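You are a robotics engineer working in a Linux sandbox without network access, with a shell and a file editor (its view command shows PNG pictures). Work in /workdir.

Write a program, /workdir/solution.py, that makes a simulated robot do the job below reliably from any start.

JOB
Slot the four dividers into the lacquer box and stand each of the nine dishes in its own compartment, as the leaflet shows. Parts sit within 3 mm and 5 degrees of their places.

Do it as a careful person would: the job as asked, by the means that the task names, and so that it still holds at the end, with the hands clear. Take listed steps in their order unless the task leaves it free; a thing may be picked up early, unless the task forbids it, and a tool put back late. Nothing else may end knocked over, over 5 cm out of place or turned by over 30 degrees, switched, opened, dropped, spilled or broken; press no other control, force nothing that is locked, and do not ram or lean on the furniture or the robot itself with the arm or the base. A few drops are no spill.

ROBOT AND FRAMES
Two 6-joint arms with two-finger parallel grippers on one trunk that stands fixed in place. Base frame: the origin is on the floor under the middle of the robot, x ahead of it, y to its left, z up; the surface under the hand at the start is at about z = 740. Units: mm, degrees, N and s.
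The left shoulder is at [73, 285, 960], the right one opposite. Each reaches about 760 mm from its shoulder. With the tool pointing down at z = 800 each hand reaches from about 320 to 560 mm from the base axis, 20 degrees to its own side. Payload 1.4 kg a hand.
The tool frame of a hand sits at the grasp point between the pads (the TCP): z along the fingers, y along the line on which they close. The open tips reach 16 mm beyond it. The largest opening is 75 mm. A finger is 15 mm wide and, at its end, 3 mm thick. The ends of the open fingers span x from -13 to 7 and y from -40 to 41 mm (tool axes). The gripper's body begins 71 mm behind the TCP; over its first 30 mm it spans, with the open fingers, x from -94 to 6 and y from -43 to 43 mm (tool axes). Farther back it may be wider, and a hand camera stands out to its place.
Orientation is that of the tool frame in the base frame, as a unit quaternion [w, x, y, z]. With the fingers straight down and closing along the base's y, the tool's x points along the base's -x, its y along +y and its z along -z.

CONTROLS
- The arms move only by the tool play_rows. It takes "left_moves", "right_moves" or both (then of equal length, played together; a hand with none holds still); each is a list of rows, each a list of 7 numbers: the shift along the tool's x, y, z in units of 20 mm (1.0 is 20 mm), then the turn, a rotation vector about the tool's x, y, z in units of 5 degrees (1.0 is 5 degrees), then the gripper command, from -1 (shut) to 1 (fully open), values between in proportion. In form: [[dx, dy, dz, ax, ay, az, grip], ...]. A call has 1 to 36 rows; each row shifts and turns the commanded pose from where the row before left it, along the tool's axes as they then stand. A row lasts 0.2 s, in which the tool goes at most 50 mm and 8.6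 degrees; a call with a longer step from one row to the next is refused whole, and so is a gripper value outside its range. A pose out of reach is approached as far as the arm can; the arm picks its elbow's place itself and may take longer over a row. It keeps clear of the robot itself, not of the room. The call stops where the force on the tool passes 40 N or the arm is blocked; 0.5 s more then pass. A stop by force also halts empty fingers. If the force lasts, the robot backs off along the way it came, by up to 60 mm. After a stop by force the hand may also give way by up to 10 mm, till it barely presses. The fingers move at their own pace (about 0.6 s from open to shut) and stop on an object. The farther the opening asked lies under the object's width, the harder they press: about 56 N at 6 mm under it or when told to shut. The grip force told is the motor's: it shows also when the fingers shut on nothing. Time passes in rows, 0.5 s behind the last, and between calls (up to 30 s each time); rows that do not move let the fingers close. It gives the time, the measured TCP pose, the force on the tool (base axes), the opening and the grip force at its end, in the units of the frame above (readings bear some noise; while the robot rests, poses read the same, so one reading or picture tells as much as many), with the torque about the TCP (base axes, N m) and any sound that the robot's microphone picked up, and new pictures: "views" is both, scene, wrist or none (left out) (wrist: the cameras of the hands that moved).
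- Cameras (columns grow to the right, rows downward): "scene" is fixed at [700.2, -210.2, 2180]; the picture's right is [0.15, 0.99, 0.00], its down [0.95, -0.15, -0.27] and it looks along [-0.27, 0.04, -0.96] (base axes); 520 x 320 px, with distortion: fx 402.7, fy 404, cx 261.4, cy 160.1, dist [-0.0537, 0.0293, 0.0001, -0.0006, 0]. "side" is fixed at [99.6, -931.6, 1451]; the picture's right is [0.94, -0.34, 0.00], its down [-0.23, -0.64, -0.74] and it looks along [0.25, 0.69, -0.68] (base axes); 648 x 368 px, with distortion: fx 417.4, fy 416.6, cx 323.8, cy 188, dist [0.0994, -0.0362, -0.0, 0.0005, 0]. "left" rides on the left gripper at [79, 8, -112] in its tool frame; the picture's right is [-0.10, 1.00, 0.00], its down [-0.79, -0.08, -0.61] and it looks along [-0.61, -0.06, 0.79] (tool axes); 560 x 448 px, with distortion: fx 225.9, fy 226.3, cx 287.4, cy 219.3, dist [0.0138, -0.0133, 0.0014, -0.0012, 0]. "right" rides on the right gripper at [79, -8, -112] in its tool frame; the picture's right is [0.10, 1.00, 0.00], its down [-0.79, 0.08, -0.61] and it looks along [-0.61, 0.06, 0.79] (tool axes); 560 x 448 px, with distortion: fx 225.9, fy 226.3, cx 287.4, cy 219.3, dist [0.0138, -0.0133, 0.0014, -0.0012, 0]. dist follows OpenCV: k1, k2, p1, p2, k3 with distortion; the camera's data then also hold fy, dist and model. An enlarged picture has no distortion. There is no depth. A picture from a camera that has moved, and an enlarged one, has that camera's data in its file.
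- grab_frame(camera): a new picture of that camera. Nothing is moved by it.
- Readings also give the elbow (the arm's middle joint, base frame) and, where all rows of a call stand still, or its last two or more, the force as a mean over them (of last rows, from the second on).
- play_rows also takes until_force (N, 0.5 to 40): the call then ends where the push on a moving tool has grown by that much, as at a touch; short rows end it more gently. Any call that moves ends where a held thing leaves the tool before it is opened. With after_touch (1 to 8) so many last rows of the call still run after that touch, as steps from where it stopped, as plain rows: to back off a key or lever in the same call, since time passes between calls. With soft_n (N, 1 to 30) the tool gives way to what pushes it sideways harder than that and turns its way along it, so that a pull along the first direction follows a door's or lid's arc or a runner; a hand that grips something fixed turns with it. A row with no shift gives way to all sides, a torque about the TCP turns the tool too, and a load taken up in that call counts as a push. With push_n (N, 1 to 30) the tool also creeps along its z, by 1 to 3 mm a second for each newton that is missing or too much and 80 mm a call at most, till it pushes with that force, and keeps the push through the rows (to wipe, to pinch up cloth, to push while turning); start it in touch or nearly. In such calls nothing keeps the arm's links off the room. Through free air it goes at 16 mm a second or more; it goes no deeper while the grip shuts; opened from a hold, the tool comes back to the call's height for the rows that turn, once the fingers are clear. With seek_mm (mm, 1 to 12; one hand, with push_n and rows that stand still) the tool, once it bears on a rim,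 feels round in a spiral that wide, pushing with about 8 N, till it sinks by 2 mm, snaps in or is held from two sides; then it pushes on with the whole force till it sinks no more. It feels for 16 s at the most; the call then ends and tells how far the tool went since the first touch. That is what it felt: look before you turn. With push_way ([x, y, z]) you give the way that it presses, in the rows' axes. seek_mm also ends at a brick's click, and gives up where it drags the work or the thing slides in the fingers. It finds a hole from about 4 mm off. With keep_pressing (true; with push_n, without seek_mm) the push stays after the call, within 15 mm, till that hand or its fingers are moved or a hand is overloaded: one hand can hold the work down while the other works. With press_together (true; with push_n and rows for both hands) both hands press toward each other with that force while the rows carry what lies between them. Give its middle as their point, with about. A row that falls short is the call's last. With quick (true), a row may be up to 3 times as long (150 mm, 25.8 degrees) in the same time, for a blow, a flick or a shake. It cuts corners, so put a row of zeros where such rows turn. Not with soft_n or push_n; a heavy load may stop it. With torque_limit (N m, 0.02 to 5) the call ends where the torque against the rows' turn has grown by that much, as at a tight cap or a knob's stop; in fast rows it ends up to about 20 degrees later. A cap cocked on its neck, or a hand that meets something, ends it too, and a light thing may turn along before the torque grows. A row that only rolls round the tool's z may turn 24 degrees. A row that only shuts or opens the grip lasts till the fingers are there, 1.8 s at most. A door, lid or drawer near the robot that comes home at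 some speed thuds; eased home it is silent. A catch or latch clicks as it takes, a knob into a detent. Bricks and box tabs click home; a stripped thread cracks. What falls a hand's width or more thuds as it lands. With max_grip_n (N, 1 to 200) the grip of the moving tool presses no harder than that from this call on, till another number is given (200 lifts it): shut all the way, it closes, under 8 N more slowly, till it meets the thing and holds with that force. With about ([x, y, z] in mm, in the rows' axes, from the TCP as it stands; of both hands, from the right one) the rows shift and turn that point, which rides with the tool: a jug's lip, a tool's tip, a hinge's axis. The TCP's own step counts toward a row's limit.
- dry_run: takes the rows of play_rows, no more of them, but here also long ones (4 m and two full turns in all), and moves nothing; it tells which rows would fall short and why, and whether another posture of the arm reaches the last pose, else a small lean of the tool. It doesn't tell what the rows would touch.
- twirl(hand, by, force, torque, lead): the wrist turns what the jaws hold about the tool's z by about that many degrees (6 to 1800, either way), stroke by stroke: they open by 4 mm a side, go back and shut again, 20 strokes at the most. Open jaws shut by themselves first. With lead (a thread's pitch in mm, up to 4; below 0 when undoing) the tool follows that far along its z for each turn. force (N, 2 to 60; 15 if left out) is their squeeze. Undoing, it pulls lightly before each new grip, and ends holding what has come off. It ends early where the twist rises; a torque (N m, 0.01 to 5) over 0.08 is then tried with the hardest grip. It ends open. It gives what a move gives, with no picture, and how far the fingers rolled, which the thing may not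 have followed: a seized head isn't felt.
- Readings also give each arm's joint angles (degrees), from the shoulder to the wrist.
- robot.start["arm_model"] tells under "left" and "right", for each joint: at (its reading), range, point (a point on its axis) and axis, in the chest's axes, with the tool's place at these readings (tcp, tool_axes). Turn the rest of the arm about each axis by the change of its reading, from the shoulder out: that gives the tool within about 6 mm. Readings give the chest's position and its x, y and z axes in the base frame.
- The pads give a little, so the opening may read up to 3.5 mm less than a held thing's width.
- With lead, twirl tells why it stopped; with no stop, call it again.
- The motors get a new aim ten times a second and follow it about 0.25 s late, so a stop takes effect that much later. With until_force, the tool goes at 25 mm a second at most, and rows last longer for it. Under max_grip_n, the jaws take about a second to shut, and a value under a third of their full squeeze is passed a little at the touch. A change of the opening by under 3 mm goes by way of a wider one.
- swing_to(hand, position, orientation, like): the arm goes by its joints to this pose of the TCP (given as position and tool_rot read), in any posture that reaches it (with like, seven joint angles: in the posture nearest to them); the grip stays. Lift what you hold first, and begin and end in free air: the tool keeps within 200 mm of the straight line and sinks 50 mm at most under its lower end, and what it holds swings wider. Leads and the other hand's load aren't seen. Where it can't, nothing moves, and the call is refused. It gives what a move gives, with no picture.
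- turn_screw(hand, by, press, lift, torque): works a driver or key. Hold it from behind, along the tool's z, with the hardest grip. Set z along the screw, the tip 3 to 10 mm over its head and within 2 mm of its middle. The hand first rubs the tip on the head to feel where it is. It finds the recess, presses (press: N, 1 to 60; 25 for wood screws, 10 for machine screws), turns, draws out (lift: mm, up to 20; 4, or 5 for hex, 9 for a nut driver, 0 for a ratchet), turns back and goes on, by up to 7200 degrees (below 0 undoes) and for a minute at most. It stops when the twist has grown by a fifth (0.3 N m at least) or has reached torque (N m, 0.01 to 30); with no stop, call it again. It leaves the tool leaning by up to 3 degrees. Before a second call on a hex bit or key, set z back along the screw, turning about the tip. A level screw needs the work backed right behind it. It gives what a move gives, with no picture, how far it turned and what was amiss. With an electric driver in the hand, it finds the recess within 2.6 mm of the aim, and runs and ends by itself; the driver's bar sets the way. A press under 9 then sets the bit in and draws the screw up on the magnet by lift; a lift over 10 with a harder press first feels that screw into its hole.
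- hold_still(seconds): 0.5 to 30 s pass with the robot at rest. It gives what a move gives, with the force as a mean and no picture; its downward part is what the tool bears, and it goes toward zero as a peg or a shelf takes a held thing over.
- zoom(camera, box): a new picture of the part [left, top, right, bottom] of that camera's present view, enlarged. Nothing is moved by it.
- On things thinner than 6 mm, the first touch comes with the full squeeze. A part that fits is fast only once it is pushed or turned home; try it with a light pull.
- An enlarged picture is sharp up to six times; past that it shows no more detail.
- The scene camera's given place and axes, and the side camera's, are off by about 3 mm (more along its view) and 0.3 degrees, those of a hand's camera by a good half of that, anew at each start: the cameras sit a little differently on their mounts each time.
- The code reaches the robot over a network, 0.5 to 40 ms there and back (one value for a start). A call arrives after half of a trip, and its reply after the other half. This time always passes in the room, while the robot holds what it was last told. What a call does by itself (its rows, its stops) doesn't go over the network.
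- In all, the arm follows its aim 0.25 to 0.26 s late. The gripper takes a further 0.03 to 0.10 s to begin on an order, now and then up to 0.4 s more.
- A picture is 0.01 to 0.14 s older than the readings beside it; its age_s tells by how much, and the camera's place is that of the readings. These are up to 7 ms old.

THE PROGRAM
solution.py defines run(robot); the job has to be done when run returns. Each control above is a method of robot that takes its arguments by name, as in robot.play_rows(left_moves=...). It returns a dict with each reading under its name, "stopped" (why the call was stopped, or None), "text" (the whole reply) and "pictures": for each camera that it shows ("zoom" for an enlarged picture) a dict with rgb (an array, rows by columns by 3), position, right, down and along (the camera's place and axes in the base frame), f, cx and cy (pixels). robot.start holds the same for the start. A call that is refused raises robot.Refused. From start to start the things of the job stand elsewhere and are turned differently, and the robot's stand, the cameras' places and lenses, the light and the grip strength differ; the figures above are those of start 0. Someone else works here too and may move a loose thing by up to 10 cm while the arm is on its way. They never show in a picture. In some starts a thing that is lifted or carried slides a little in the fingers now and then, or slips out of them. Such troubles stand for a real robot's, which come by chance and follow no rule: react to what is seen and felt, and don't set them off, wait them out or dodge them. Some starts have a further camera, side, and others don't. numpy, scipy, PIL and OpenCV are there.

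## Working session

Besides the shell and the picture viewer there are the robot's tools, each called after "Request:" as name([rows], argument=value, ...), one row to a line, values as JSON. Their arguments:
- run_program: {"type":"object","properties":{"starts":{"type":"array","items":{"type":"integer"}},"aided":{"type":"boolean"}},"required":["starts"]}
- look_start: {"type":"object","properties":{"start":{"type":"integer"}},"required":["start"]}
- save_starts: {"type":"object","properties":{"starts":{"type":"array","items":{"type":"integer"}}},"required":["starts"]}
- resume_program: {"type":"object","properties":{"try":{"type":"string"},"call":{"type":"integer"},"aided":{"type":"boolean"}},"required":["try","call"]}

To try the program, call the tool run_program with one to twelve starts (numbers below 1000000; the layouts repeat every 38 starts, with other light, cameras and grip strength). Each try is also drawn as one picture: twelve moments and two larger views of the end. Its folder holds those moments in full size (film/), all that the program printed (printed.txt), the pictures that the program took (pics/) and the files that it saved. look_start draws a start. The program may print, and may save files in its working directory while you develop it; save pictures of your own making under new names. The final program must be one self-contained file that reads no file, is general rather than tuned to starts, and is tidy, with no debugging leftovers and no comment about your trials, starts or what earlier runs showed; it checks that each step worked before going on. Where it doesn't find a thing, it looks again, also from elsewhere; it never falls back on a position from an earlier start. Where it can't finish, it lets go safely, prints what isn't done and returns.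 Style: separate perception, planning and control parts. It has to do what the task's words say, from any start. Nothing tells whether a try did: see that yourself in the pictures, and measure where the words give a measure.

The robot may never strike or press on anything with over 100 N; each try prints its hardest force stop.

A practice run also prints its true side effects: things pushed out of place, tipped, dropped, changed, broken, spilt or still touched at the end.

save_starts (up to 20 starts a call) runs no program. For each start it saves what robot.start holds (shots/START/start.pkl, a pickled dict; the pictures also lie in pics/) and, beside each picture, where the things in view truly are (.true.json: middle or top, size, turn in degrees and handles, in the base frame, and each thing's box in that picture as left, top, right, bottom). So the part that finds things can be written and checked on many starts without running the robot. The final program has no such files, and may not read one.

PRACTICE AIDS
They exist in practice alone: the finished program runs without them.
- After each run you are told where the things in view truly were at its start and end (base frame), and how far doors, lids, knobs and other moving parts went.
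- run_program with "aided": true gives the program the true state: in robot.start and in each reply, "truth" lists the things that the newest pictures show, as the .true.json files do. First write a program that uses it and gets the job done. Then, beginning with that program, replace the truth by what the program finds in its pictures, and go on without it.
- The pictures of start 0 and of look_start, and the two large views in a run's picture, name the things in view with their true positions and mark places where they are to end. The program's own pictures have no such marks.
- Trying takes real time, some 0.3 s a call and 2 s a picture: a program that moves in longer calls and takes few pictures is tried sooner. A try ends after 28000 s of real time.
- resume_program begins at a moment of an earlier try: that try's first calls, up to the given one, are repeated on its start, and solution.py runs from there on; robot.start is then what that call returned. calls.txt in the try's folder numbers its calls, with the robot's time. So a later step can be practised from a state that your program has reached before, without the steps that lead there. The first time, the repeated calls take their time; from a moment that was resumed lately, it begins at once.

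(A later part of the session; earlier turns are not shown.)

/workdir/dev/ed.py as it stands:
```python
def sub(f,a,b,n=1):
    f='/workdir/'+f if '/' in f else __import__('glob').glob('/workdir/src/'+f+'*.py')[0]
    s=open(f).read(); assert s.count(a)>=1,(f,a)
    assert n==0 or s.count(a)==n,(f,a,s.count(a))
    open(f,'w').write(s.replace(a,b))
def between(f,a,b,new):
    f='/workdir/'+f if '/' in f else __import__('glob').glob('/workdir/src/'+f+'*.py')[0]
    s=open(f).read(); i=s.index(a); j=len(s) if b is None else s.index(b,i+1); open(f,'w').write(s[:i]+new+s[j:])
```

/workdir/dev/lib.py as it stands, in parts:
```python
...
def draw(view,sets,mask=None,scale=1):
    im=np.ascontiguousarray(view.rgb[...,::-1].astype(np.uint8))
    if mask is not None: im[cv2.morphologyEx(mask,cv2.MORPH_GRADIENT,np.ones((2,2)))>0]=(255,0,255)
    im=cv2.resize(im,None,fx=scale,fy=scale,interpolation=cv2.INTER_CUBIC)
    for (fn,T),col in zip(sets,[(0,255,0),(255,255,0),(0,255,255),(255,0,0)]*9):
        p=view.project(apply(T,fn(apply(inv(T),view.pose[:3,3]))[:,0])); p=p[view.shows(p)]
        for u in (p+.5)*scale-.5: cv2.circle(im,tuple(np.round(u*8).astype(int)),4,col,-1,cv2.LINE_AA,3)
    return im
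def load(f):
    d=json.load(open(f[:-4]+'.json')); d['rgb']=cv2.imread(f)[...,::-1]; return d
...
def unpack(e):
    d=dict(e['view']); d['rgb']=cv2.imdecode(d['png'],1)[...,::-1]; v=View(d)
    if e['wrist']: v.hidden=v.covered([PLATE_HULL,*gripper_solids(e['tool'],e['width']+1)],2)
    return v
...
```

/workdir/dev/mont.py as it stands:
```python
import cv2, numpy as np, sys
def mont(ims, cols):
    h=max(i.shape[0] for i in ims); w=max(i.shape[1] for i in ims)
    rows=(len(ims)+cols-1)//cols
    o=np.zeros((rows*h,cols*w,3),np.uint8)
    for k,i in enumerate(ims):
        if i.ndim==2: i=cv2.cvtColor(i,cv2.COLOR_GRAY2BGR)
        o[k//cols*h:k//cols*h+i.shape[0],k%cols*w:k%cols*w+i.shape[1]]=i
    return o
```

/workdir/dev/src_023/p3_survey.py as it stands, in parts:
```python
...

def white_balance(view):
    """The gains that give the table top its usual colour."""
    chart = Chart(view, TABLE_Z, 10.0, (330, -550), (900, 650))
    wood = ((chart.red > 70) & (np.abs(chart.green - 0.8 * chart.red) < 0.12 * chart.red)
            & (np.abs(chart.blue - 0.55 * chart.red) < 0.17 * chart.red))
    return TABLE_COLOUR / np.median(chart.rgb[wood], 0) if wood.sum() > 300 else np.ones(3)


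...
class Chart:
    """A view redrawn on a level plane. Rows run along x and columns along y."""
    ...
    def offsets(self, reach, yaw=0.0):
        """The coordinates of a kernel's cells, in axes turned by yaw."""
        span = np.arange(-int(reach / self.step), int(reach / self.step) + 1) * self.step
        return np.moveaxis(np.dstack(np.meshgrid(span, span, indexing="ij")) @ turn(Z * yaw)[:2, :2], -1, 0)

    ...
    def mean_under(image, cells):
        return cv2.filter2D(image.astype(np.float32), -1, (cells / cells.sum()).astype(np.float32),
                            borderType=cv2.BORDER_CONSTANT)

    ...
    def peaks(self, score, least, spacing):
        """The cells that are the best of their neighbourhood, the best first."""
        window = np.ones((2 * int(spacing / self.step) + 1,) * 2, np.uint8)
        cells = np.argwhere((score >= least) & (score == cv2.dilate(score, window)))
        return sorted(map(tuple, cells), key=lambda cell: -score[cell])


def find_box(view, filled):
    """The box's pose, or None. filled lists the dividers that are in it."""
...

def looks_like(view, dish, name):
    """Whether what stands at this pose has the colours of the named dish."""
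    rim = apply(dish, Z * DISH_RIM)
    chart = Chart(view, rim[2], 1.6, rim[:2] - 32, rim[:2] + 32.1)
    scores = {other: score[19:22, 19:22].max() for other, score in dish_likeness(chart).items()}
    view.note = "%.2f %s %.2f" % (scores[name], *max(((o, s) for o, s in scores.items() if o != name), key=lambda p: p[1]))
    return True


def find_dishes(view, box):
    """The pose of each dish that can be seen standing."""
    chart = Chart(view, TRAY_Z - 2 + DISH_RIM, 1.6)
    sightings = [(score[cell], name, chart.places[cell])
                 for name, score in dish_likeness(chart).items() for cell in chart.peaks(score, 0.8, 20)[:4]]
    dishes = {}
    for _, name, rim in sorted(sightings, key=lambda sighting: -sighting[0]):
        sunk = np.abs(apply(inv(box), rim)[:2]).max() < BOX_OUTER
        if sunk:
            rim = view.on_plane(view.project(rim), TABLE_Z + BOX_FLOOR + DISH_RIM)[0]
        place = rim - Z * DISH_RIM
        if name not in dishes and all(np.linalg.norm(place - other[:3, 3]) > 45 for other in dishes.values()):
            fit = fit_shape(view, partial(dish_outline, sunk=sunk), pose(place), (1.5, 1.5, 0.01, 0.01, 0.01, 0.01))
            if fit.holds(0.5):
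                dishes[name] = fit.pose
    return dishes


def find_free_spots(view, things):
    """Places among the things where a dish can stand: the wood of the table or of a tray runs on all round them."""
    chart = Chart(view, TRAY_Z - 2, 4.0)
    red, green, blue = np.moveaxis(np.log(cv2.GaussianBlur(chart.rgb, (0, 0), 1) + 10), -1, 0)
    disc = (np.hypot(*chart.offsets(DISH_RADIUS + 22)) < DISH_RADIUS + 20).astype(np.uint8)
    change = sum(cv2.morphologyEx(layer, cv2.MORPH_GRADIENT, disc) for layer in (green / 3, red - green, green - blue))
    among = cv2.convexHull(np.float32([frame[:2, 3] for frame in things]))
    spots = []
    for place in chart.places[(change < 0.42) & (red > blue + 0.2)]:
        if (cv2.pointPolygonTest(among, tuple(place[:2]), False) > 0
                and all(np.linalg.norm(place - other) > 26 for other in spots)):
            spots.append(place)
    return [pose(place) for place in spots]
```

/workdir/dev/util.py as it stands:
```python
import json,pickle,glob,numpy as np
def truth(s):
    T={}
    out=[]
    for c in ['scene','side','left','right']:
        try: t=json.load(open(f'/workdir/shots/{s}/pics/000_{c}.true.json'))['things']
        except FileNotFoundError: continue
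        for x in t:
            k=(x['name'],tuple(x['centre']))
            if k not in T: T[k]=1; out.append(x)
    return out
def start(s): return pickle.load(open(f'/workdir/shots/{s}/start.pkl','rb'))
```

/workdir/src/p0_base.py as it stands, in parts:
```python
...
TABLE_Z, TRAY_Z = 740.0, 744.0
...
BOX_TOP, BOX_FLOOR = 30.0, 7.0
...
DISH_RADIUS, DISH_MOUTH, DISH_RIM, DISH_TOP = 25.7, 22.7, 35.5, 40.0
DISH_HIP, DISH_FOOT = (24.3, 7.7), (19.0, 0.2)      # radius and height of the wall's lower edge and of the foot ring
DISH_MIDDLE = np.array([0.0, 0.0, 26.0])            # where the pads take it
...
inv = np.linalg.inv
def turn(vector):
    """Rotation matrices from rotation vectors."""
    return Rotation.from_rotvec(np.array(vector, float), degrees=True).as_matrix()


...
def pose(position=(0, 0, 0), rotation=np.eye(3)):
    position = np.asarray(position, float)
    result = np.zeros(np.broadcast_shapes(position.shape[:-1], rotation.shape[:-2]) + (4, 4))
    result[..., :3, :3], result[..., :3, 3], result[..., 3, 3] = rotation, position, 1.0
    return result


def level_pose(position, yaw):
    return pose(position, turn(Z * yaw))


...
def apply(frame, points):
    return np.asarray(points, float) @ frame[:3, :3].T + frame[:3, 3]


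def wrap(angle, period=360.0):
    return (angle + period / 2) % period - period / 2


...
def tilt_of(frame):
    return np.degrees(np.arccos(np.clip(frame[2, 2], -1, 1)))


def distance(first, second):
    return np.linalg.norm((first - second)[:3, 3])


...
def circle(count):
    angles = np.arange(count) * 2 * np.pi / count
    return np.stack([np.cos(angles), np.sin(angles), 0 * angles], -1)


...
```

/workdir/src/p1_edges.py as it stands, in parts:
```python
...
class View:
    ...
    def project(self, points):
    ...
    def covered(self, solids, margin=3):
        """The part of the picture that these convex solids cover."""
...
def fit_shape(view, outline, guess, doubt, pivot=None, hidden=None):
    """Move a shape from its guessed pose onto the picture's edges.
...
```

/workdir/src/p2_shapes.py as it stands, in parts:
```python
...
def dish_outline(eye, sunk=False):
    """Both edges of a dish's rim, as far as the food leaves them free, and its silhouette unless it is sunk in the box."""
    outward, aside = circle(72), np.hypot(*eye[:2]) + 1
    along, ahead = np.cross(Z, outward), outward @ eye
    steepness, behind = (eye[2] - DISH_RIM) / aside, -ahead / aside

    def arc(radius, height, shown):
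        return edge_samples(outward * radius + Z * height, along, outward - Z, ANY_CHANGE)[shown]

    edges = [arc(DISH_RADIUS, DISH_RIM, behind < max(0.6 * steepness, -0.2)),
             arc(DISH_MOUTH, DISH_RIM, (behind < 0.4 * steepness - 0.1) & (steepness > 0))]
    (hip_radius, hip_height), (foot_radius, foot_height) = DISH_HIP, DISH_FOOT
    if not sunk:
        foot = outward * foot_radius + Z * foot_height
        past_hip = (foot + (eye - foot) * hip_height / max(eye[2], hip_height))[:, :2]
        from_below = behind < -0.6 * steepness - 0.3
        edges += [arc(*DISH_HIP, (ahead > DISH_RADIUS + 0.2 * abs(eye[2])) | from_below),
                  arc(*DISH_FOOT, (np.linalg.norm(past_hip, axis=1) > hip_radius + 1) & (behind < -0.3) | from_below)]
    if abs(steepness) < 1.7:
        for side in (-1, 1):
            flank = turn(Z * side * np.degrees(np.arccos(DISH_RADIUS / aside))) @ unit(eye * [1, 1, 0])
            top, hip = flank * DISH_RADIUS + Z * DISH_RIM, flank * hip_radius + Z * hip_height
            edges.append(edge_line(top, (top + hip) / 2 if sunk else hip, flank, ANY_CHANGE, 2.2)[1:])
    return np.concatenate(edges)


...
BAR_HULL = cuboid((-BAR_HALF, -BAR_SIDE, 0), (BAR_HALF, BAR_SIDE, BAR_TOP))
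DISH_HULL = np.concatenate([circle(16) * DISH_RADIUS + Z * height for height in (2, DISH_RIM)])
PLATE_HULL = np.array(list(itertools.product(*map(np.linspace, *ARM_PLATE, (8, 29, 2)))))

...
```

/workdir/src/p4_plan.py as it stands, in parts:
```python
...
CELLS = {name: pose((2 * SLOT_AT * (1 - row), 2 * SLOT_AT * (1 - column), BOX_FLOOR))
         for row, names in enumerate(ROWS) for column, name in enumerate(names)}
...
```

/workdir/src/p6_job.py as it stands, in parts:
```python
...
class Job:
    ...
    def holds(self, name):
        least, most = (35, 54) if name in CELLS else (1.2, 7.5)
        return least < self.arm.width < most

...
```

View /workdir/dev/a.png

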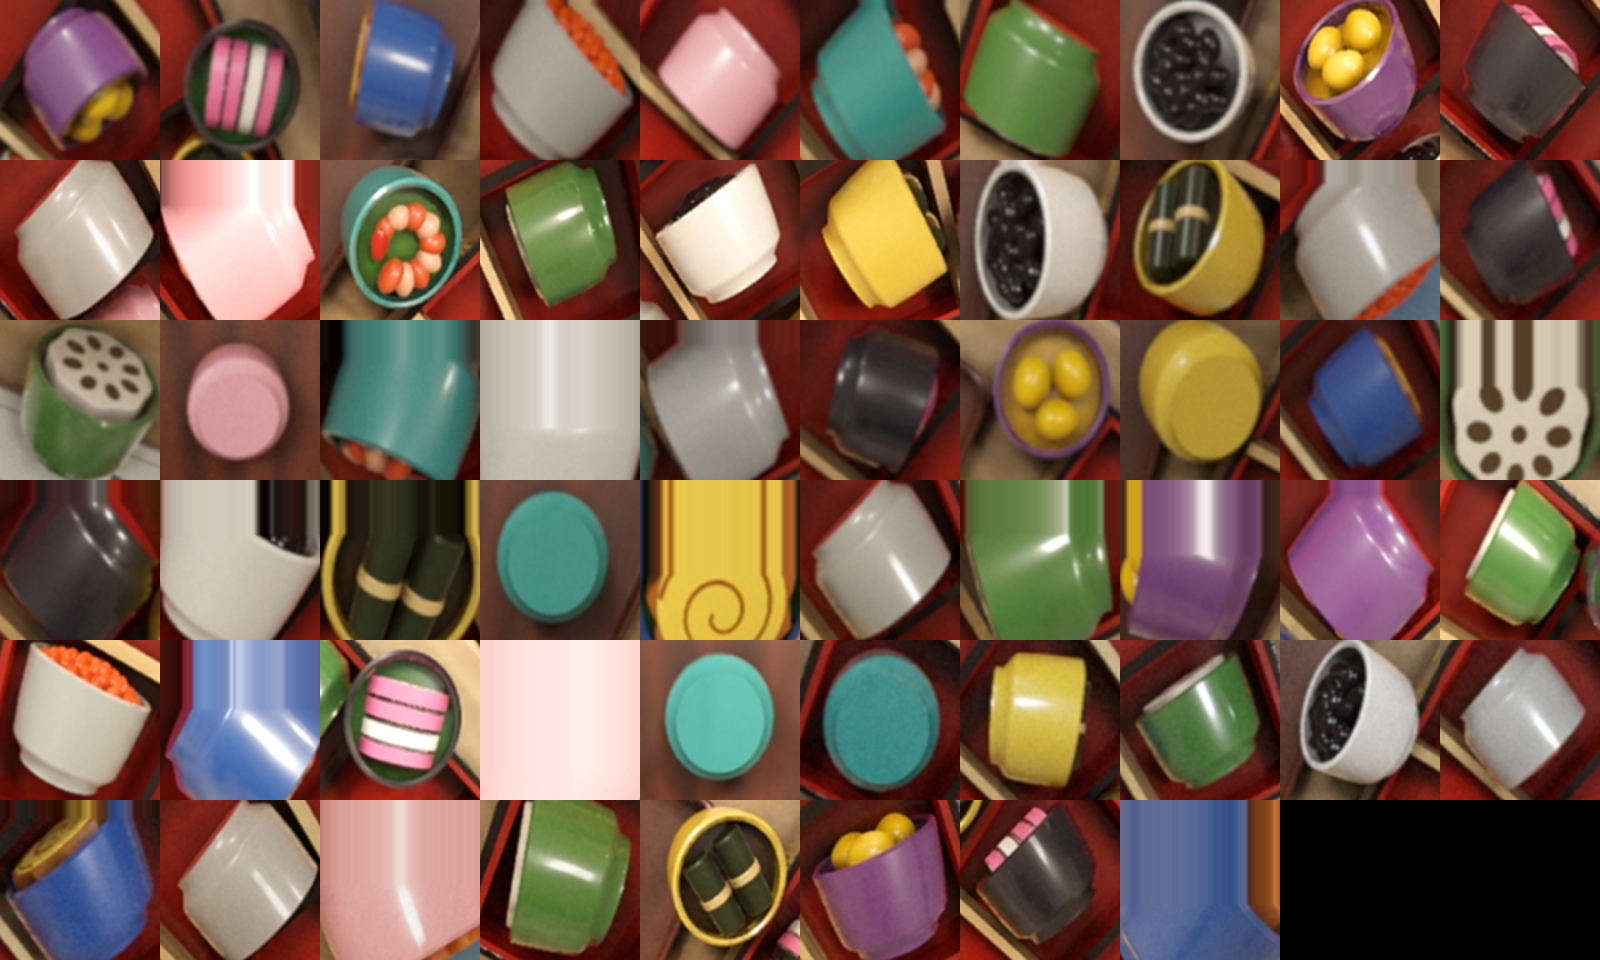

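```bash
cd /workdir/dev; cat > t42.py <<'E'
from lib import *
out=pickle.load(open('cache/fallen.pkl','rb'))
ring=lambda r,h: circle(24)*r+Z*h
WALL=np.concatenate([ring(*DISH_HIP),ring(DISH_RADIUS,DISH_RIM)]); FOOT=np.concatenate([ring(*DISH_FOOT),ring(DISH_FOOT[0],DISH_HIP[1])])
FOOD=np.concatenate([ring(DISH_MOUTH,DISH_RIM),ring(15,DISH_TOP)])
def shades(rgb):
    r,g,b=np.moveaxis(np.log(np.asarray(rgb,np.float32)+12),-1,0)
    return np.stack([(r-g)/.25,(g-b)/.3,(r+g+b)/3/.7],-1)
def alike(rgb,c): return np.exp(-0.5*((shades(rgb)-shades(c))**2).sum(-1))
def glaze(view,dish):
    solids=[apply(dish,WALL),apply(dish,FOOT)]
    body,near=view.covered(solids,0)>view.hidden,view.covered(solids,10)>view.hidden
    if apply(inv(dish),view.pose[:3,3])[2]>DISH_RIM: body&=view.covered([apply(dish,FOOD)],0)==0
    if not body.any(): return 0,np.zeros(3)
    c=np.median(view.smooth[body],0)
    return alike(view.smooth[body],c).sum()/(body.sum()+alike(view.smooth[near&~body],c).sum()),c
LIES=[turn(t*a) for t,n in ((0,1),(30,6),(60,10),(90,12),(120,10),(150,6),(180,1)) for a in circle(n)]
MID=20*Z
def anyfit(v,p):
    R=[]
    for Rm in LIES:
        g=pose(p,Rm)@pose(-MID)
        f=fit_shape(v,dish_outline,g,(6,6,10,10,10,10),pose(p))
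        f=fit_shape(v,dish_outline,f.pose,(2,2,5,5,5,5),pose(apply(f.pose,MID)))
        R.append((f,*glaze(v,f.pose)))
    return R
if __name__=='__main__':
  rng=np.random.default_rng(int(sys.argv[1])); res=[]
  for r,e,ws in out[int(sys.argv[1])::2]:
    for k,w in enumerate(ws):
        v=unpack(w)
        if v.project(w['at'])[1]<40: continue
        p=w['at']+rng.normal(size=3)*4; p[2]=778
        t=time.time(); R=anyfit(v,p); T={x['name']:x for x in e['truth']}[w['target']+' dish']
        res.append((r,k,w['target'],w['at'],T['tilt'],[(f.pose,f.share,f.count,g,c) for f,g,c in R]))
        f,g,c=max(R,key=lambda x:x[0].share+x[1])
        rival=max([x for x in R if x[0].pose[:3,2]@f.pose[:3,2]<.9],key=lambda x:x[0].share+x[1])
        print(r[-2:],k,w['target'][:6],'tilt %d/%d'%(tilt_of(f.pose),T['tilt']),(apply(f.pose,MID)-w['at']).round(),'head %d'%np.degrees(np.arctan2(*f.pose[1::-1,2])),'%.2f %.2f | %.2f %.2f'%(f.share,g,rival[0].share,rival[1]),'n',sum(distance(x[0].pose,f.pose)<2 for x in R),'%.1fs'%(time.time()-t),flush=True)
  pickle.dump(res,open('cache/anyfit%s.pkl'%sys.argv[1],'wb'))
E
export OMP_NUM_THREADS=1 OPENBLAS_NUM_THREADS=1; python3 t42.py 0 > o0.txt & python3 t42.py 1 > o1.txt; wait; cat o0.txt o1.txt
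```

```text
39 0 chestn tilt 64/62 [1. 1. 5.] head 82 0.83 0.77 | 0.66 0.65 n 3 2.1s
39 1 chestn tilt 63/62 [ 0. -1.  5.] head 81 0.95 0.77 | 0.68 0.68 n 3 1.8s
39 2 fish c tilt 90/0 [  3.  11. -32.] head 140 0.93 0.55 | 0.91 0.54 n 5 1.8s
39 3 fish c tilt 91/0 [  5.  11. -33.] head 141 0.90 0.52 | 0.88 0.52 n 3 1.9s
39 4 egg ro tilt 91/89 [-2. -1.  3.] head -84 0.88 0.75 | 0.65 0.71 n 4 2.2s
39 5 egg ro tilt 90/89 [-4. -1.  4.] head -84 0.94 0.75 | 0.68 0.72 n 3 1.9s
39 6 salmon tilt 92/89 [ 1. -0.  5.] head 177 0.93 0.90 | 0.67 0.67 n 5 1.9s
39 7 salmon tilt 93/89 [ 0. -0.  4.] head 177 0.92 0.81 | 0.79 0.59 n 5 1.9s
39 8 carrot tilt 90/89 [-1.  0.  4.] head -1 0.88 0.85 | 0.73 0.68 n 4 1.9s
39 9 carrot tilt 90/89 [-2. -1.  4.] head -1 0.80 0.80 | 0.61 0.80 n 3 1.9s
39 10 prawn tilt 90/89 [1. 1. 7.] head 178 0.94 0.84 | 0.48 0.69 n 3 1.8s
39 11 prawn tilt 91/89 [1. 1. 6.] head 177 0.92 0.80 | 0.65 0.63 n 1 1.9s
39 12 lotus  tilt 92/89 [ 1. -2.  3.] head 2 0.76 0.77 | 0.52 0.79 n 1 1.8s
39 13 lotus  tilt 85/89 [ 0. -1.  2.] head 0 0.82 0.73 | 0.68 0.79 n 3 1.8s
39 14 black  tilt 179/19 [-2. -5. 13.] head 135 0.87 0.55 | 0.76 0.62 n 1 2.2s
39 15 black  tilt 165/19 [ 2. -2.  0.] head 8 0.83 0.60 | 1.00 0.41 n 4 1.9s
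43 0 black  tilt 54/54 [2. 1. 1.] head -87 0.95 0.70 | 0.70 0.55 n 7 2.2s
43 1 black  tilt 53/54 [2. 1. 2.] head -87 0.95 0.65 | 0.75 0.56 n 4 2.1s
43 2 kelp r tilt 57/57 [2. 1. 2.] head -102 0.96 0.68 | 0.72 0.49 n 5 2.1s
43 3 kelp r tilt 56/57 [0. 1. 2.] head -102 0.99 0.64 | 0.80 0.46 n 3 1.9s
43 5 salmon tilt 68/67 [-2.  2.  8.] head 92 0.93 0.78 | 0.69 0.73 n 6 1.9s
43 6 fish c tilt 92/89 [1. 0. 3.] head 168 0.74 0.76 | 0.60 0.75 n 5 1.9s
43 7 fish c tilt 92/89 [-0.  0.  1.] head 168 0.75 0.75 | 0.65 0.70 n 1 1.8s
43 8 lotus  tilt 99/89 [ 5.  3. -1.] head 178 0.67 0.54 | 0.69 0.50 n 1 2.5s
43 9 carrot tilt 178/180 [ 3. -1.  1.] head -57 0.89 0.80 | 0.44 0.77 n 11 2.6s
43 10 carrot tilt 179/180 [ 2. -2.  0.] head -30 0.84 0.82 | 0.51 0.80 n 5 2.6s
46 1 fish c tilt 93/89 [-0.  0.  0.] head 7 0.80 0.54 | 0.63 0.65 n 1 2.5s
46 3 black  tilt 92/89 [ 1. -1.  1.] head -171 0.93 0.85 | 0.82 0.53 n 4 2.6s
46 5 kelp r tilt 0/0 [0. 1. 2.] head -139 0.99 0.50 | 0.76 0.52 n 6 2.5s
46 6 prawn tilt 179/180 [ 2. -4. -0.] head -34 0.87 0.91 | 0.48 0.77 n 10 2.6s
46 7 prawn tilt 179/180 [-1. -4. -0.] head 42 0.77 0.80 | 0.51 0.78 n 4 2.5s
46 9 egg ro tilt 103/0 [  9.   9. -12.] head -124 0.73 0.65 | 0.81 0.49 n 1 2.6s
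46 10 salmon tilt 89/89 [ 1. -2.  5.] head 92 0.81 0.86 | 0.65 0.81 n 5 2.0s
46 11 salmon tilt 87/89 [-1. -1.  5.] head 93 0.86 0.84 | 0.64 0.83 n 4 1.9s
46 13 lotus  tilt 91/89 [-2. -2.  7.] head -8 0.80 0.67 | 0.66 0.69 n 5 2.1s
46 15 chestn tilt 89/89 [ 0. -4.  3.] head -87 0.94 0.75 | 0.69 0.66 n 5 2.7s
56 0 prawn tilt 178/180 [2. 1. 1.] head 0 0.90 0.82 | 0.52 0.66 n 7 2.5s
56 1 prawn tilt 179/180 [-0.  1.  0.] head -5 0.87 0.74 | 0.59 0.64 n 7 2.5s
56 2 kelp r tilt 91/89 [ 2. -1.  6.] head 129 0.94 0.78 | 0.75 0.66 n 5 2.5s
56 3 kelp r tilt 91/89 [ 0. -1.  5.] head 128 0.96 0.77 | 0.81 0.62 n 4 2.5s
56 4 lotus  tilt 91/89 [1. 1. 7.] head -87 0.87 0.72 | 0.70 0.68 n 3 2.5s
56 5 lotus  tilt 92/89 [1. 1. 5.] head -86 0.89 0.74 | 0.69 0.59 n 1 2.5s
56 6 black  tilt 60/60 [ 1. -1.  1.] head -87 0.97 0.68 | 0.77 0.56 n 4 2.5s
56 7 black  tilt 60/60 [ 0. -2. -0.] head -87 0.96 0.68 | 0.80 0.56 n 5 2.5s
56 8 salmon tilt 89/89 [ 1. -1.  6.] head 85 0.85 0.88 | 0.67 0.82 n 4 2.5s
56 9 salmon tilt 86/89 [ 1. -1.  6.] head 85 0.76 0.84 | 0.65 0.83 n 1 2.5s
56 11 egg ro tilt 91/89 [1. 1. 4.] head -93 0.88 0.73 | 0.63 0.56 n 1 2.4s
42 0 chestn tilt 56/57 [-0. -2.  2.] head -99 0.97 0.75 | 0.81 0.23 n 3 2.0s
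42 1 chestn tilt 56/57 [-0. -2.  0.] head -100 0.97 0.72 | 0.70 0.39 n 3 1.9s
42 2 fish c tilt 91/89 [-1. -0.  4.] head 176 0.85 0.79 | 0.65 0.78 n 3 1.9s
42 3 fish c tilt 91/89 [-2. -1.  3.] head 176 0.90 0.75 | 0.75 0.70 n 2 1.8s
42 4 salmon tilt 90/89 [-0. -1.  5.] head 84 0.82 0.87 | 0.74 0.76 n 5 1.8s
42 5 salmon tilt 88/89 [-1.  0.  4.] head 85 0.84 0.85 | 0.78 0.73 n 3 1.8s
42 7 carrot tilt 89/89 [-2. -1.  5.] head -3 0.89 0.76 | 0.65 0.70 n 2 1.8s
42 8 prawn tilt 19/20 [ 0. -2. -1.] head 88 1.00 0.63 | 0.93 0.27 n 4 1.9s
42 9 prawn tilt 19/20 [-0. -2. -1.] head 88 1.00 0.63 | 0.87 0.28 n 4 1.9s
42 10 lotus  tilt 90/89 [-1. -1.  2.] head -4 0.90 0.79 | 0.70 0.75 n 4 2.3s
42 11 lotus  tilt 91/89 [-2. -6. 11.] head -3 0.78 0.74 | 0.71 0.77 n 3 2.0s
42 12 black  tilt 88/89 [ 0. -3. 11.] head -98 0.91 0.85 | 0.63 0.78 n 3 1.9s
42 13 black  tilt 92/89 [-2. -0.  3.] head -97 0.99 0.87 | 0.87 0.59 n 4 1.8s
42 14 kelp r tilt 90/89 [-3. -0.  6.] head -174 0.98 0.88 | 0.78 0.67 n 5 1.9s
42 15 kelp r tilt 91/89 [-3. -1.  6.] head -174 0.97 0.84 | 0.70 0.75 n 4 1.9s
44 1 prawn tilt 55/57 [-0.  1.  8.] head 23 0.91 0.75 | 0.61 0.71 n 5 1.9s
44 3 black  tilt 88/89 [2. 1. 4.] head 41 0.90 0.87 | 0.61 0.84 n 4 2.1s
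44 5 salmon tilt 88/89 [1. 1. 6.] head -3 0.78 0.80 | 0.61 0.81 n 2 2.1s
44 6 fish c tilt 90/89 [ 0. -0.  5.] head 104 0.81 0.75 | 0.61 0.74 n 4 2.5s
44 7 fish c tilt 89/89 [-2. -1.  3.] head 104 0.78 0.74 | 0.62 0.74 n 5 2.0s
44 8 chestn tilt 14/12 [-3.  3. -0.] head -157 0.96 0.53 | 0.83 0.44 n 4 1.9s
44 9 chestn tilt 7/12 [-3.  1. -2.] head -165 0.92 0.50 | 0.84 0.36 n 3 1.8s
44 10 kelp r tilt 163/163 [-1. -0.  0.] head -89 0.90 0.89 | 0.66 0.72 n 5 1.8s
44 11 kelp r tilt 163/163 [-2. -1.  0.] head -89 0.90 0.87 | 0.58 0.80 n 3 1.9s
44 12 egg ro tilt 92/89 [0. 2. 6.] head 173 0.92 0.84 | 0.57 0.79 n 5 1.9s
44 13 egg ro tilt 91/89 [-1.  1.  5.] head 174 0.92 0.80 | 0.76 0.64 n 2 1.8s
44 15 lotus  tilt 151/0 [ 13.   6. -12.] head 15 0.74 0.64 | 0.77 0.62 n 1 2.1s
47 0 chestn tilt 90/89 [-0.  2.  6.] head 0 0.88 0.82 | 0.89 0.54 n 1 2.3s
47 1 chestn tilt 89/89 [0. 2. 5.] head 0 0.85 0.79 | 0.78 0.62 n 3 2.5s
47 2 lotus  tilt 88/89 [-0. -1.  8.] head -89 0.92 0.70 | 0.72 0.70 n 4 2.5s
47 3 lotus  tilt 89/89 [-3. -2.  7.] head -88 0.94 0.68 | 0.78 0.61 n 2 2.5s
47 4 salmon tilt 91/89 [ 1. -1.  4.] head -179 0.98 0.92 | 0.80 0.64 n 6 2.5s
47 5 salmon tilt 92/89 [ 1. -1.  3.] head 179 1.00 0.89 | 0.84 0.58 n 5 2.4s
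47 7 egg ro tilt 85/89 [-1.  3.  5.] head 95 0.84 0.64 | 0.75 0.63 n 2 2.5s
47 8 fish c tilt 88/0 [  2.   8. -40.] head 29 0.94 0.59 | 0.93 0.57 n 2 2.4s
47 9 fish c tilt 107/0 [ 11.   6. -30.] head -151 0.90 0.54 | 0.86 0.46 n 1 2.4s
47 11 carrot tilt 69/71 [1. 1. 4.] head 19 0.88 0.75 | 0.58 0.79 n 5 2.6s
47 12 prawn tilt 179/180 [-0. -1.  1.] head 2 0.93 0.91 | 0.55 0.89 n 11 2.5s
47 13 prawn tilt 179/180 [-0. -2. -0.] head -40 0.90 0.81 | 0.56 0.75 n 8 2.5s
66 0 salmon tilt 90/89 [-0.  0.  5.] head 90 0.80 0.85 | 0.59 0.85 n 4 2.5s
66 1 salmon tilt 89/89 [-1.  0.  5.] head 91 0.85 0.81 | 0.67 0.81 n 2 2.5s
66 3 carrot tilt 58/58 [-1.  0.  7.] head 87 0.94 0.83 | 0.60 0.76 n 6 2.6s
66 4 lotus  tilt 90/89 [-1.  0.  3.] head -77 0.89 0.78 | 0.64 0.75 n 2 2.4s
66 5 lotus  tilt 89/89 [-0. -2.  5.] head -77 0.95 0.75 | 0.68 0.72 n 4 2.5s
66 6 kelp r tilt 12/13 [-1. -0. -1.] head 90 0.99 0.41 | 0.82 0.53 n 4 2.5s
66 7 kelp r tilt 12/13 [-1. -1. -1.] head 89 0.99 0.42 | 0.85 0.49 n 5 2.5s
66 8 chestn tilt 92/89 [0. 3. 5.] head -100 0.95 0.84 | 0.72 0.58 n 3 2.5s
66 9 chestn tilt 92/89 [0. 2. 4.] head -101 0.86 0.84 | 0.70 0.65 n 2 2.5s
66 10 fish c tilt 90/89 [-0. -1.  4.] head -99 0.86 0.72 | 0.70 0.70 n 2 2.1s
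66 11 fish c tilt 92/89 [-1.  0.  0.] head -101 0.90 0.70 | 0.82 0.58 n 1 1.9s
66 13 egg ro tilt 89/89 [0. 1. 3.] head -176 0.90 0.76 | 0.87 0.39 n 3 2.1s
```

```bash
cd /workdir/dev; cat > t43.py <<'E'
from t42 import *
res=pickle.load(open('cache/anyfit0.pkl','rb'))+pickle.load(open('cache/anyfit1.pkl','rb'))
W={(r,k):w for r,e,ws in out for k,w in enumerate(ws)}
ims=[];cols={}
for r,k,name,at,tilt,R in res:
    b=max(R,key=lambda x:x[1]+x[3])
    if abs(tilt_of(b[0])-tilt)<6: cols.setdefault(name,[]).append(b[4])
    if (r[-2:],k) in (('39',6),('42',4),('46',10),('56',2),('47',4),('66',0),('42',14),('39',8)):
        v=unpack(W[r,k]); im=draw(v,[(dish_outline,b[0])],None,4); c=v.project(at)*4
        ims.append(cv2.getRectSubPix(im,(410,410),tuple(map(float,c))))
cv2.imwrite('a.png',mont(ims,4))
for n,c in cols.items(): print(n,len(c),np.median(c,0),shades(c).mean(0),shades(c).std(0))
E
python3 t43.py
```

```text
chestnut 11 [130.93  82.1  114.79] [ 1.72 -1.06  6.82] [0.13 0.24 0.19]
egg roll 7 [ 69.16  89.4  134.31] [-0.66 -1.37  6.65] [0.25 0.19 0.16]
salmon roe 14 [168.35 159.87 144.53] [0.2  0.27 7.35] [0.09 0.09 0.12]
carrot 7 [223.92 163.98 166.04] [1.14 0.03 7.52] [0.09 0.07 0.09]
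prawn 11 [ 75.06 142.32 131.5 ] [-2.31  0.25  6.96] [0.48 0.09 0.18]
lotus root 11 [ 93.86 121.71  58.81] [-0.93  2.05  6.6 ] [0.17 0.12 0.15]
black bean 8 [200.27 195.52 185.02] [0.19 0.22 7.63] [0.07 0.07 0.11]
kelp roll 11 [193.84 158.6   68.53] [0.7  2.89 7.04] [0.12 0.21 0.18]
fish cake 9 [60.55 47.61 45.87] [0.83 0.22 5.95] [0.13 0.09 0.17]
```

View /workdir/dev/a.png

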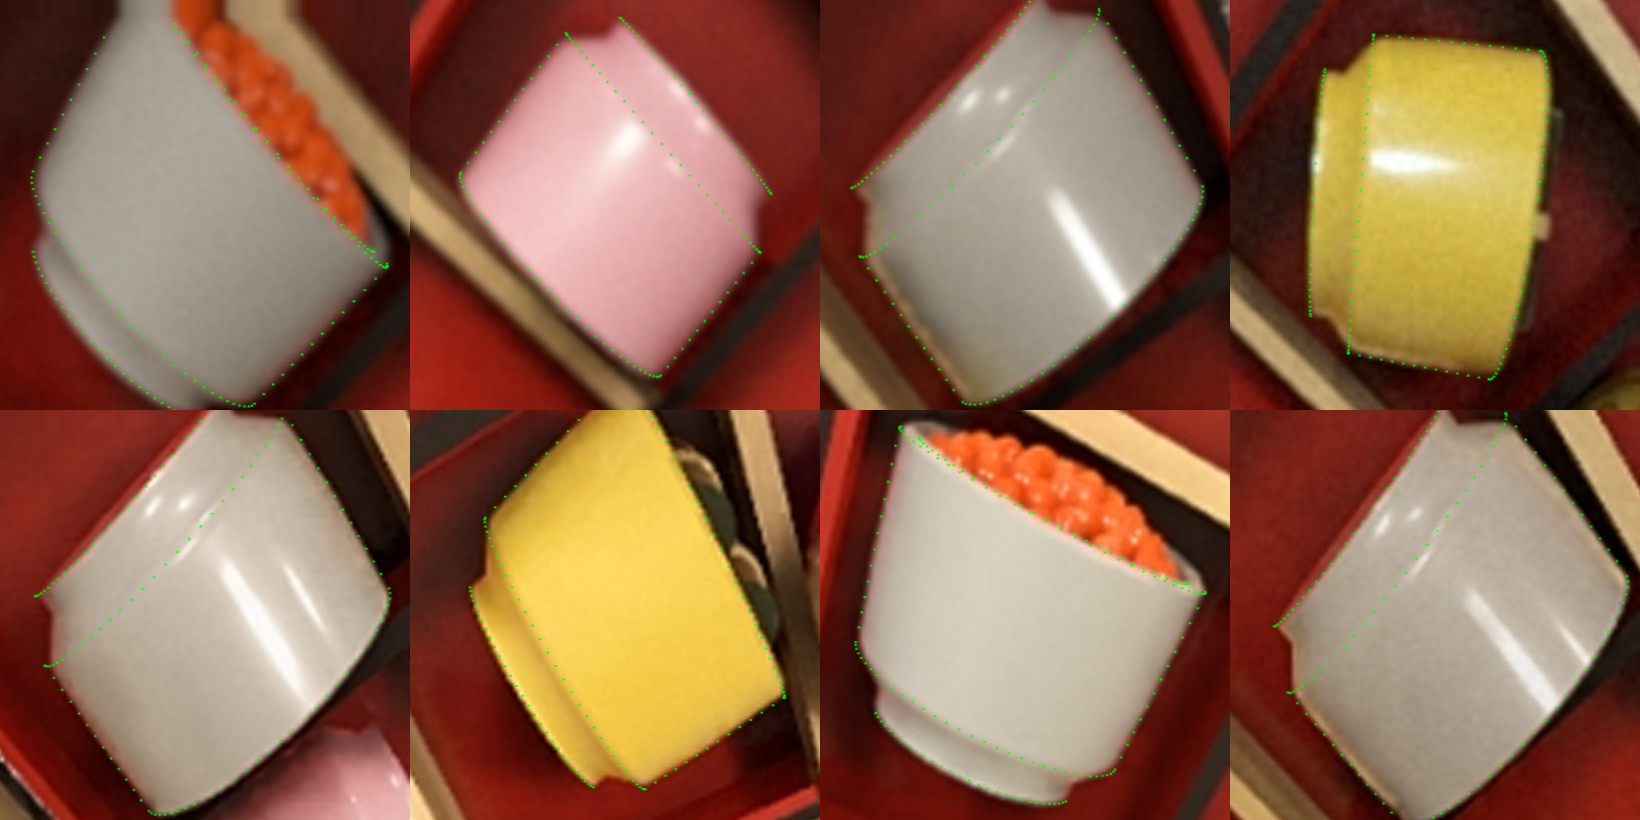

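```bash
cd /workdir/dev; cat > t44.py <<'E'
from t42 import *
import lib
res=pickle.load(open('cache/anyfit0.pkl','rb'))+pickle.load(open('cache/anyfit1.pkl','rb'))
W={(r,k):w for r,e,ws in out for k,w in enumerate(ws)}
D=[]
for r,k,name,at,tilt,R in res:
    b=max(R,key=lambda x:x[1]+x[3]); w=W[r,k]
    if tilt==89 and abs(at[2]-772)<.5 and w['fits']:
        f=max(w['fits'],key=lambda f:f['share'])
        if f['share']<.6: continue
        v=unpack(w); M=w['box']@inv(f['pose']); v.pose=M@v.pose; D.append((v,M@b[0],name))
print(len(D),np.mean([apply(p,MID)[2] for v,p,n in D]))
def ev():
    F=[fit_shape(v,dish_outline,p,(2,2,5,5,5,5),pose(apply(p,MID))) for v,p,n in D]
    z=[apply(f.pose,MID)[2] for f in F]; t=[tilt_of(f.pose) for f in F]
    return 'share %.3f z %.1f+-%.1f tilt %.1f+-%.1f'%(np.mean([f.share for f in F]),np.mean(z),np.std(z),np.mean(t),np.std(t))
base=dict(DISH_RADIUS=25.7,DISH_RIM=35.5,DISH_HIP=(24.3,7.7),DISH_FOOT=(19,.2))
for ch in eval(sys.argv[1]):
    vars(lib).update(base); vars(lib).update(ch); print(ch,ev())
E
python3 t44.py "[{},dict(DISH_RIM=36),dict(DISH_RIM=36.5),dict(DISH_RIM=35),dict(DISH_HIP=(24.8,7.7)),dict(DISH_HIP=(25.2,7.7)),dict(DISH_HIP=(24.3,8.5)),dict(DISH_HIP=(24.3,7)),dict(DISH_FOOT=(19.6,.2)),dict(DISH_FOOT=(18.5,.2)),dict(DISH_FOOT=(19,-.3)),dict(DISH_RADIUS=26.2)]"
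```

```text
55 775.8090160262606
{} share 0.871 z 775.9+-2.0 tilt 90.7+-1.5
{'DISH_RIM': 36} share 0.882 z 774.6+-1.5 tilt 90.7+-1.3
{'DISH_RIM': 36.5} share 0.881 z 773.3+-1.2 tilt 90.6+-1.4
{'DISH_RIM': 35} share 0.856 z 777.6+-2.4 tilt 90.8+-1.7
{'DISH_HIP': (24.8, 7.7)} share 0.858 z 775.6+-2.2 tilt 90.7+-1.7
{'DISH_HIP': (25.2, 7.7)} share 0.839 z 775.5+-2.3 tilt 90.7+-1.9
{'DISH_HIP': (24.3, 8.5)} share 0.856 z 776.7+-2.2 tilt 90.6+-1.5
{'DISH_HIP': (24.3, 7)} share 0.860 z 775.4+-2.0 tilt 91.4+-1.3
{'DISH_FOOT': (19.6, 0.2)} share 0.865 z 775.7+-2.1 tilt 90.4+-1.4
{'DISH_FOOT': (18.5, 0.2)} share 0.871 z 776.0+-2.0 tilt 91.1+-1.6
{'DISH_FOOT': (19, -0.3)} share 0.878 z 775.0+-1.6 tilt 90.5+-1.5
{'DISH_RADIUS': 26.2} share 0.863 z 775.3+-2.5 tilt 91.2+-1.8
```

```bash
cd /workdir/dev; cat > t45.py <<'E'
from t42 import *
cols={}
for r,e,ws in out:
    v=unpack(e); box=find_box(v,e['filled']); T={t['name']:t for t in e['truth']}; B=T['lacquer box']
    M=box@inv(level_pose(np.array(B['centre'])-15*Z,wrap(B['yaw'],90)))
    for n in CELLS:
        t=T.get(n+' dish')
        if t and t['tilt']>80 and t['centre'][2]>700:
            u=np.rint(v.project(apply(M,t['centre']))).astype(int); cols.setdefault(n,[]).append(np.median(v.smooth[u[1]-12:u[1]+13,u[0]-12:u[0]+13].reshape(-1,3),0))
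for n,c in cols.items(): print(n,len(c),np.median(c,0).round(),shades(c).mean(0),shades(c).std(0))
E
python3 t45.py
```

```text
egg roll 5 [ 70.  88. 137.] [-0.87 -1.29  6.71] [0.1  0.14 0.08]
prawn 4 [ 77. 147. 137.] [-2.4   0.25  6.93] [0.17 0.1  0.05]
lotus root 7 [ 89. 119.  65.] [-1.11  1.78  6.59] [0.18 0.15 0.07]
salmon roe 7 [166. 164. 152.] [0.14 0.25 7.33] [0.22 0.08 0.09]
carrot 3 [217. 178. 181.] [ 0.95 -0.03  7.57] [0.24 0.12 0.1 ]
black bean 3 [220. 219. 208.] [0.02 0.18 7.74] [0.02 0.02 0.05]
kelp roll 3 [202. 181.  69.] [0.48 2.91 7.16] [0.05 0.11 0.04]
fish cake 5 [66. 56. 52.] [0.36 0.12 6.05] [0.17 0.08 0.1 ]
chestnut 3 [120.  76. 123.] [ 1.56 -1.27  6.79] [0.04 0.18 0.04]
```

```bash
cd /workdir/dev; cat ed.py; cat > e.py <<'E'
from ed import *
sub('p2','''    edges = [arc(DISH_RADIUS, DISH_RIM, behind < max(0.6 * steepness, -0.2)),''','''    lip = DISH_RIM + np.clip(1 - steepness, 0, 0.9)     # it is rounded, so its outline lies higher when seen from the side
    edges = [arc(DISH_RADIUS, lip, behind < max(0.6 * steepness, -0.2)),''')
sub('p2','''DISH_HULL = np.concatenate([circle(16) * DISH_RADIUS + Z * height for height in (2, DISH_RIM)])
''','''DISH_HULL, DISH_WALL, DISH_BASE, DISH_FOOD = (
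    np.concatenate([circle(24) * radius + Z * height for radius, height in profile])
    for profile in (((DISH_RADIUS, 2), (DISH_RADIUS, DISH_RIM)), (DISH_HIP, (DISH_RADIUS, DISH_RIM)),
                    (DISH_FOOT, (DISH_FOOT[0], DISH_HIP[1])), ((DISH_MOUTH, DISH_RIM), (15, DISH_TOP))))
''')
sub('p3','''

def white_balance''','''DISH_GLAZES = {"black bean": (210, 207, 196), "egg roll": (70, 89, 136), "kelp roll": (198, 170, 69),
               "fish cake": (62, 52, 49), "prawn": (76, 145, 134), "chestnut": (125, 79, 119),
               "lotus root": (91, 120, 62), "salmon roe": (167, 162, 148), "carrot": (220, 171, 174)}
DISH_LIES = [turn(tilt * axis) for tilt, count in ((0, 3), (30, 6), (60, 10), (90, 18), (120, 10), (150, 6), (180, 1))
             for axis in circle(count)]


def white_balance''')
between('p3','def looks_like','def find_dishes','')
sub('p3','''def find_free_spots''','''def glaze_likeness(rgb, name):
    """How alike these colours are to the glaze of a dish, from 0 to 1."""
    red, green, blue = np.moveaxis(np.log((rgb + 12) / np.add(DISH_GLAZES[name], 12)), -1, 0)
    return np.exp(-8 * (red - green) ** 2 - 5.5 * (green - blue) ** 2 - (red + green + blue) ** 2 / 9)


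def find_glaze(view, name):
    """Places where the glaze of a dish shows in a patch of its size, the likeliest first."""
    chart = Chart(view, TABLE_Z + BOX_FLOOR + DISH_RADIUS, 3.0)
    glaze, radius = glaze_likeness(chart.rgb, name), np.hypot(*chart.offsets(45))
    score = chart.mean_under(glaze, radius < DISH_RADIUS) - 1.5 * chart.mean_under(glaze, np.abs(radius - 39) < 6)
    return [chart.places[cell] for cell in chart.peaks(score, 0.12, 30)]


def fit_stray_dish(view, name, point):
    """The pose of a dish near this point, whichever way it lies, or None. Its outline and its glaze both have to fit."""
    glaze, centre = glaze_likeness(view.smooth, name), Z * DISH_TOP / 2

    def overlap(dish):
        solids = [apply(dish, DISH_WALL), apply(dish, DISH_BASE)]
        body, near = (view.covered(solids, margin) > view.hidden for margin in (0, 10))
        if apply(inv(dish), view.pose[:3, 3])[2] > DISH_RIM:
            body &= view.covered([apply(dish, DISH_FOOD)], 0) == 0
        return glaze[body].sum() / (body.sum() + glaze[near & ~body].sum() + 1)

    guesses, chance = [pose(point, lie) @ pose(-centre) for lie in DISH_LIES], np.random.default_rng(0)
    for doubt, keep in ((6, 12), (3, 6), (1.5, 1)):
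        doubts = doubt * np.array([1, 1, 2, 2, 2, 2])
        fits = [fit_shape(view, dish_outline, pose(chance.normal(size=3) * doubts[:3] / 2) @ guess, doubts,
                          pose(apply(guess, centre))) for guess in guesses]
        fits = sorted(fits, key=lambda fit: -fit.share - overlap(fit.pose))[:keep]
        guesses = [fit.pose for fit in fits] * 2
    return fits[0].pose if fits[0].holds(0.7, 60) and overlap(fits[0].pose) > 0.2 else None


def find_free_spots''')
E
python3 e.py; cat > t46.py <<'E'
from lib import *
out=pickle.load(open('cache/fallen.pkl','rb')); MID=20*Z
for r,e,ws in out[int(sys.argv[1])::2]:
    v=unpack(e); box=find_box(v,e['filled']); T={t['name'][:-5]:t for t in e['truth']}; B=T['lacque']
    M=box@inv(level_pose(np.array(B['centre'])-15*Z,wrap(B['yaw'],90))); P={n:apply(M,T[n]['centre']) for n in CELLS if n in T}
    D=find_dishes(v,box); G={}
    for n in P:
        c=[p for p in find_glaze(v,n) if all(np.linalg.norm((p-q)[:2])>40 for m,q in P.items() if m!=n)]
        d=[np.linalg.norm((p-P[n])[:2]).round() for p in c]
        G[n]=apply(D[n],DISH_MIDDLE) if n in D else c[int(np.argmin(d))] if d else None
        if not(d and d[0]<9 and n not in D) and not (T[n]['tilt']==0 and n in D): print(r[-2:],n,T[n]['tilt'],P[n].round(),np.array(d[:5]),len(d),'STANDING %d'%np.linalg.norm(apply(D[n],MID)-P[n]) if n in D else '')
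    for k,w in enumerate(ws):
        v=unpack(w); n=w['target']
        if v.project(w['at'])[1]<40 or G[n] is None: continue
        t=time.time(); f=fit_stray_dish(v,n,G[n])
        if f is None: print('  ',r[-2:],k,n,'NONE',T[n]['tilt'])
        elif abs(tilt_of(f)-T[n]['tilt'])>4 or np.abs(apply(f,MID)-w['at']).max()>5: print('  ',r[-2:],k,n,'tilt %d/%d'%(tilt_of(f),T[n]['tilt']),(apply(f,MID)-w['at']).round(),'%.1fs'%(time.time()-t),flush=True)
E
export OMP_NUM_THREADS=1 OPENBLAS_NUM_THREADS=1; python3 t46.py 0 > o0.txt & python3 t46.py 1 > o1.txt; wait; cat o0.txt o1.txt
```

```text
def sub(f,a,b,n=1):
    f='/workdir/'+f if '/' in f else __import__('glob').glob('/workdir/src/'+f+'*.py')[0]
    s=open(f).read(); assert s.count(a)>=1,(f,a)
    assert n==0 or s.count(a)==n,(f,a,s.count(a))
    open(f,'w').write(s.replace(a,b))
def between(f,a,b,new):
    f='/workdir/'+f if '/' in f else __import__('glob').glob('/workdir/src/'+f+'*.py')[0]
    s=open(f).read(); i=s.index(a); j=len(s) if b is None else s.index(b,i+1); open(f,'w').write(s[:i]+new+s[j:])
39 black bean 19 [ 379. -219.  769.] [801. 248. 498. 431. 468.] 7 STANDING 7
39 lotus root 89 [ 466. -148.  772.] [1.] 1 STANDING 159
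   39 2 fish cake NONE 0
   39 3 fish cake tilt 91/0 [  6.  12. -37.] 2.3s
   39 6 salmon roe tilt 90/89 [ 1. -0.  5.] 2.0s
   39 10 prawn tilt 89/89 [1. 2. 6.] 2.3s
   39 11 prawn tilt 89/89 [1. 1. 6.] 2.0s
   39 12 lotus root NONE 89
   39 13 lotus root NONE 89
43 egg roll 89 [   8. -555.   25.] [838. 993. 693. 870.] 4 STANDING 951
43 fish cake 89 [302. -87. 772.] [  4. 723. 134. 171. 210.] 6 STANDING 226
43 lotus root 89 [ 581. -117.  765.] [4.] 1 STANDING 275
43 salmon roe 67 [360.  49. 773.] [ 21. 657. 742. 847. 685.] 6 
   43 5 salmon roe tilt 68/67 [-1.  2.  6.] 2.0s
   43 6 fish cake tilt 118/89 [ 178. -142.   -4.] 1.3s
   43 7 fish cake tilt 55/89 [ 175. -148.    2.] 1.6s
   43 8 lotus root NONE 89
46 fish cake 89 [424.   1. 772.] [  8. 813. 652. 857. 606.] 5 STANDING 101
46 lotus root 89 [355.  86. 772.] [2.] 1 STANDING 82
   46 1 fish cake tilt 108/89 [ 71. -75.  -1.] 3.0s
   46 9 egg roll tilt 6/0 [ 9.  3. -9.] 2.9s
   46 13 lotus root NONE 89
56 chestnut 25 [ 461. -217.  770.] [] 0 STANDING 8
56 lotus root 89 [266.  28. 772.] [2.] 1 STANDING 156
56 salmon roe 89 [ 284. -126.  772.] [  1. 933. 827. 217. 873.] 8 STANDING 431
56 carrot 0 [ 96.  62. 160.] [1199.  628.  438.] 3 
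   56 4 lotus root NONE 89
   56 5 lotus root NONE 89
   56 8 salmon roe NONE 89
   56 9 salmon roe NONE 89
42 fish cake 89 [ 381. -115.  772.] [  7. 727. 847. 573. 195.] 8 STANDING 109
42 prawn 20 [ 233. -183.  769.] [2.] 1 STANDING 9
42 chestnut 57 [ 301. -103.  774.] [ 20.  70. 129.] 3 STANDING 137
42 lotus root 89 [226. -40. 772.] [4.] 1 STANDING 154
   42 0 chestnut NONE 57
   42 1 chestnut NONE 57
   42 2 fish cake tilt 91/89 [-68.  73.   1.] 2.7s
   42 3 fish cake NONE 89
   42 10 lotus root NONE 89
   42 11 lotus root NONE 89
   42 12 black bean tilt 87/89 [-1. -2.  7.] 2.4s
   42 15 kelp roll tilt 88/89 [-3. -1.  6.] 2.9s
44 egg roll 89 [342. -36. 772.] [  6. 361. 458. 327. 476.] 5 STANDING 182
44 fish cake 89 [ 416. -108.  772.] [  9. 870. 749. 801.  94.] 7 STANDING 166
44 chestnut 12 [ 303. -183.  763.] [207.] 1 STANDING 2
44 salmon roe 89 [365.  47. 772.] [ 37. 182. 149. 369. 285.] 14 
   44 1 prawn tilt 54/57 [0. 1. 7.] 3.0s
   44 5 salmon roe NONE 89
   44 6 fish cake tilt 86/89 [-49. 150.   5.] 2.9s
   44 7 fish cake tilt 86/89 [-51. 148.   6.] 2.8s
   44 12 egg roll NONE 89
   44 13 egg roll NONE 89
   44 15 lotus root tilt 2/0 [  3.   2. -11.] 2.7s
47 lotus root 89 [ 335. -163.  772.] [4.] 1 STANDING 157
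47 salmon roe 89 [ 491. -172.  772.] [ 10. 501. 567. 985. 734.] 23 
47 carrot 71 [529.  14. 793.] [ 20. 447. 806. 602. 897.] 10 
   47 2 lotus root NONE 89
   47 3 lotus root NONE 89
   47 8 fish cake tilt 13/0 [2. 2. 1.] 2.5s
   47 9 fish cake tilt 34/0 [5. 5. 1.] 1.9s
66 kelp roll 13 [ 320. -191.  771.] [3.] 1 STANDING 9
66 fish cake 89 [ 321. -126.  772.] [  2. 692. 854. 227. 363.] 6 STANDING 247
66 prawn 89 [-126.  352.   25.] [347.] 1 
66 lotus root 89 [ 474. -138.  772.] [3.] 1 STANDING 141
66 salmon roe 89 [390. -28. 772.] [  6. 937. 659. 893. 235.] 10 STANDING 415
   66 0 salmon roe NONE 89
   66 1 salmon roe NONE 89
   66 4 lotus root NONE 89
   66 5 lotus root NONE 89
   66 8 chestnut tilt 90/89 [0. 3. 5.] 2.1s
   66 10 fish cake NONE 89
   66 11 fish cake NONE 89
```

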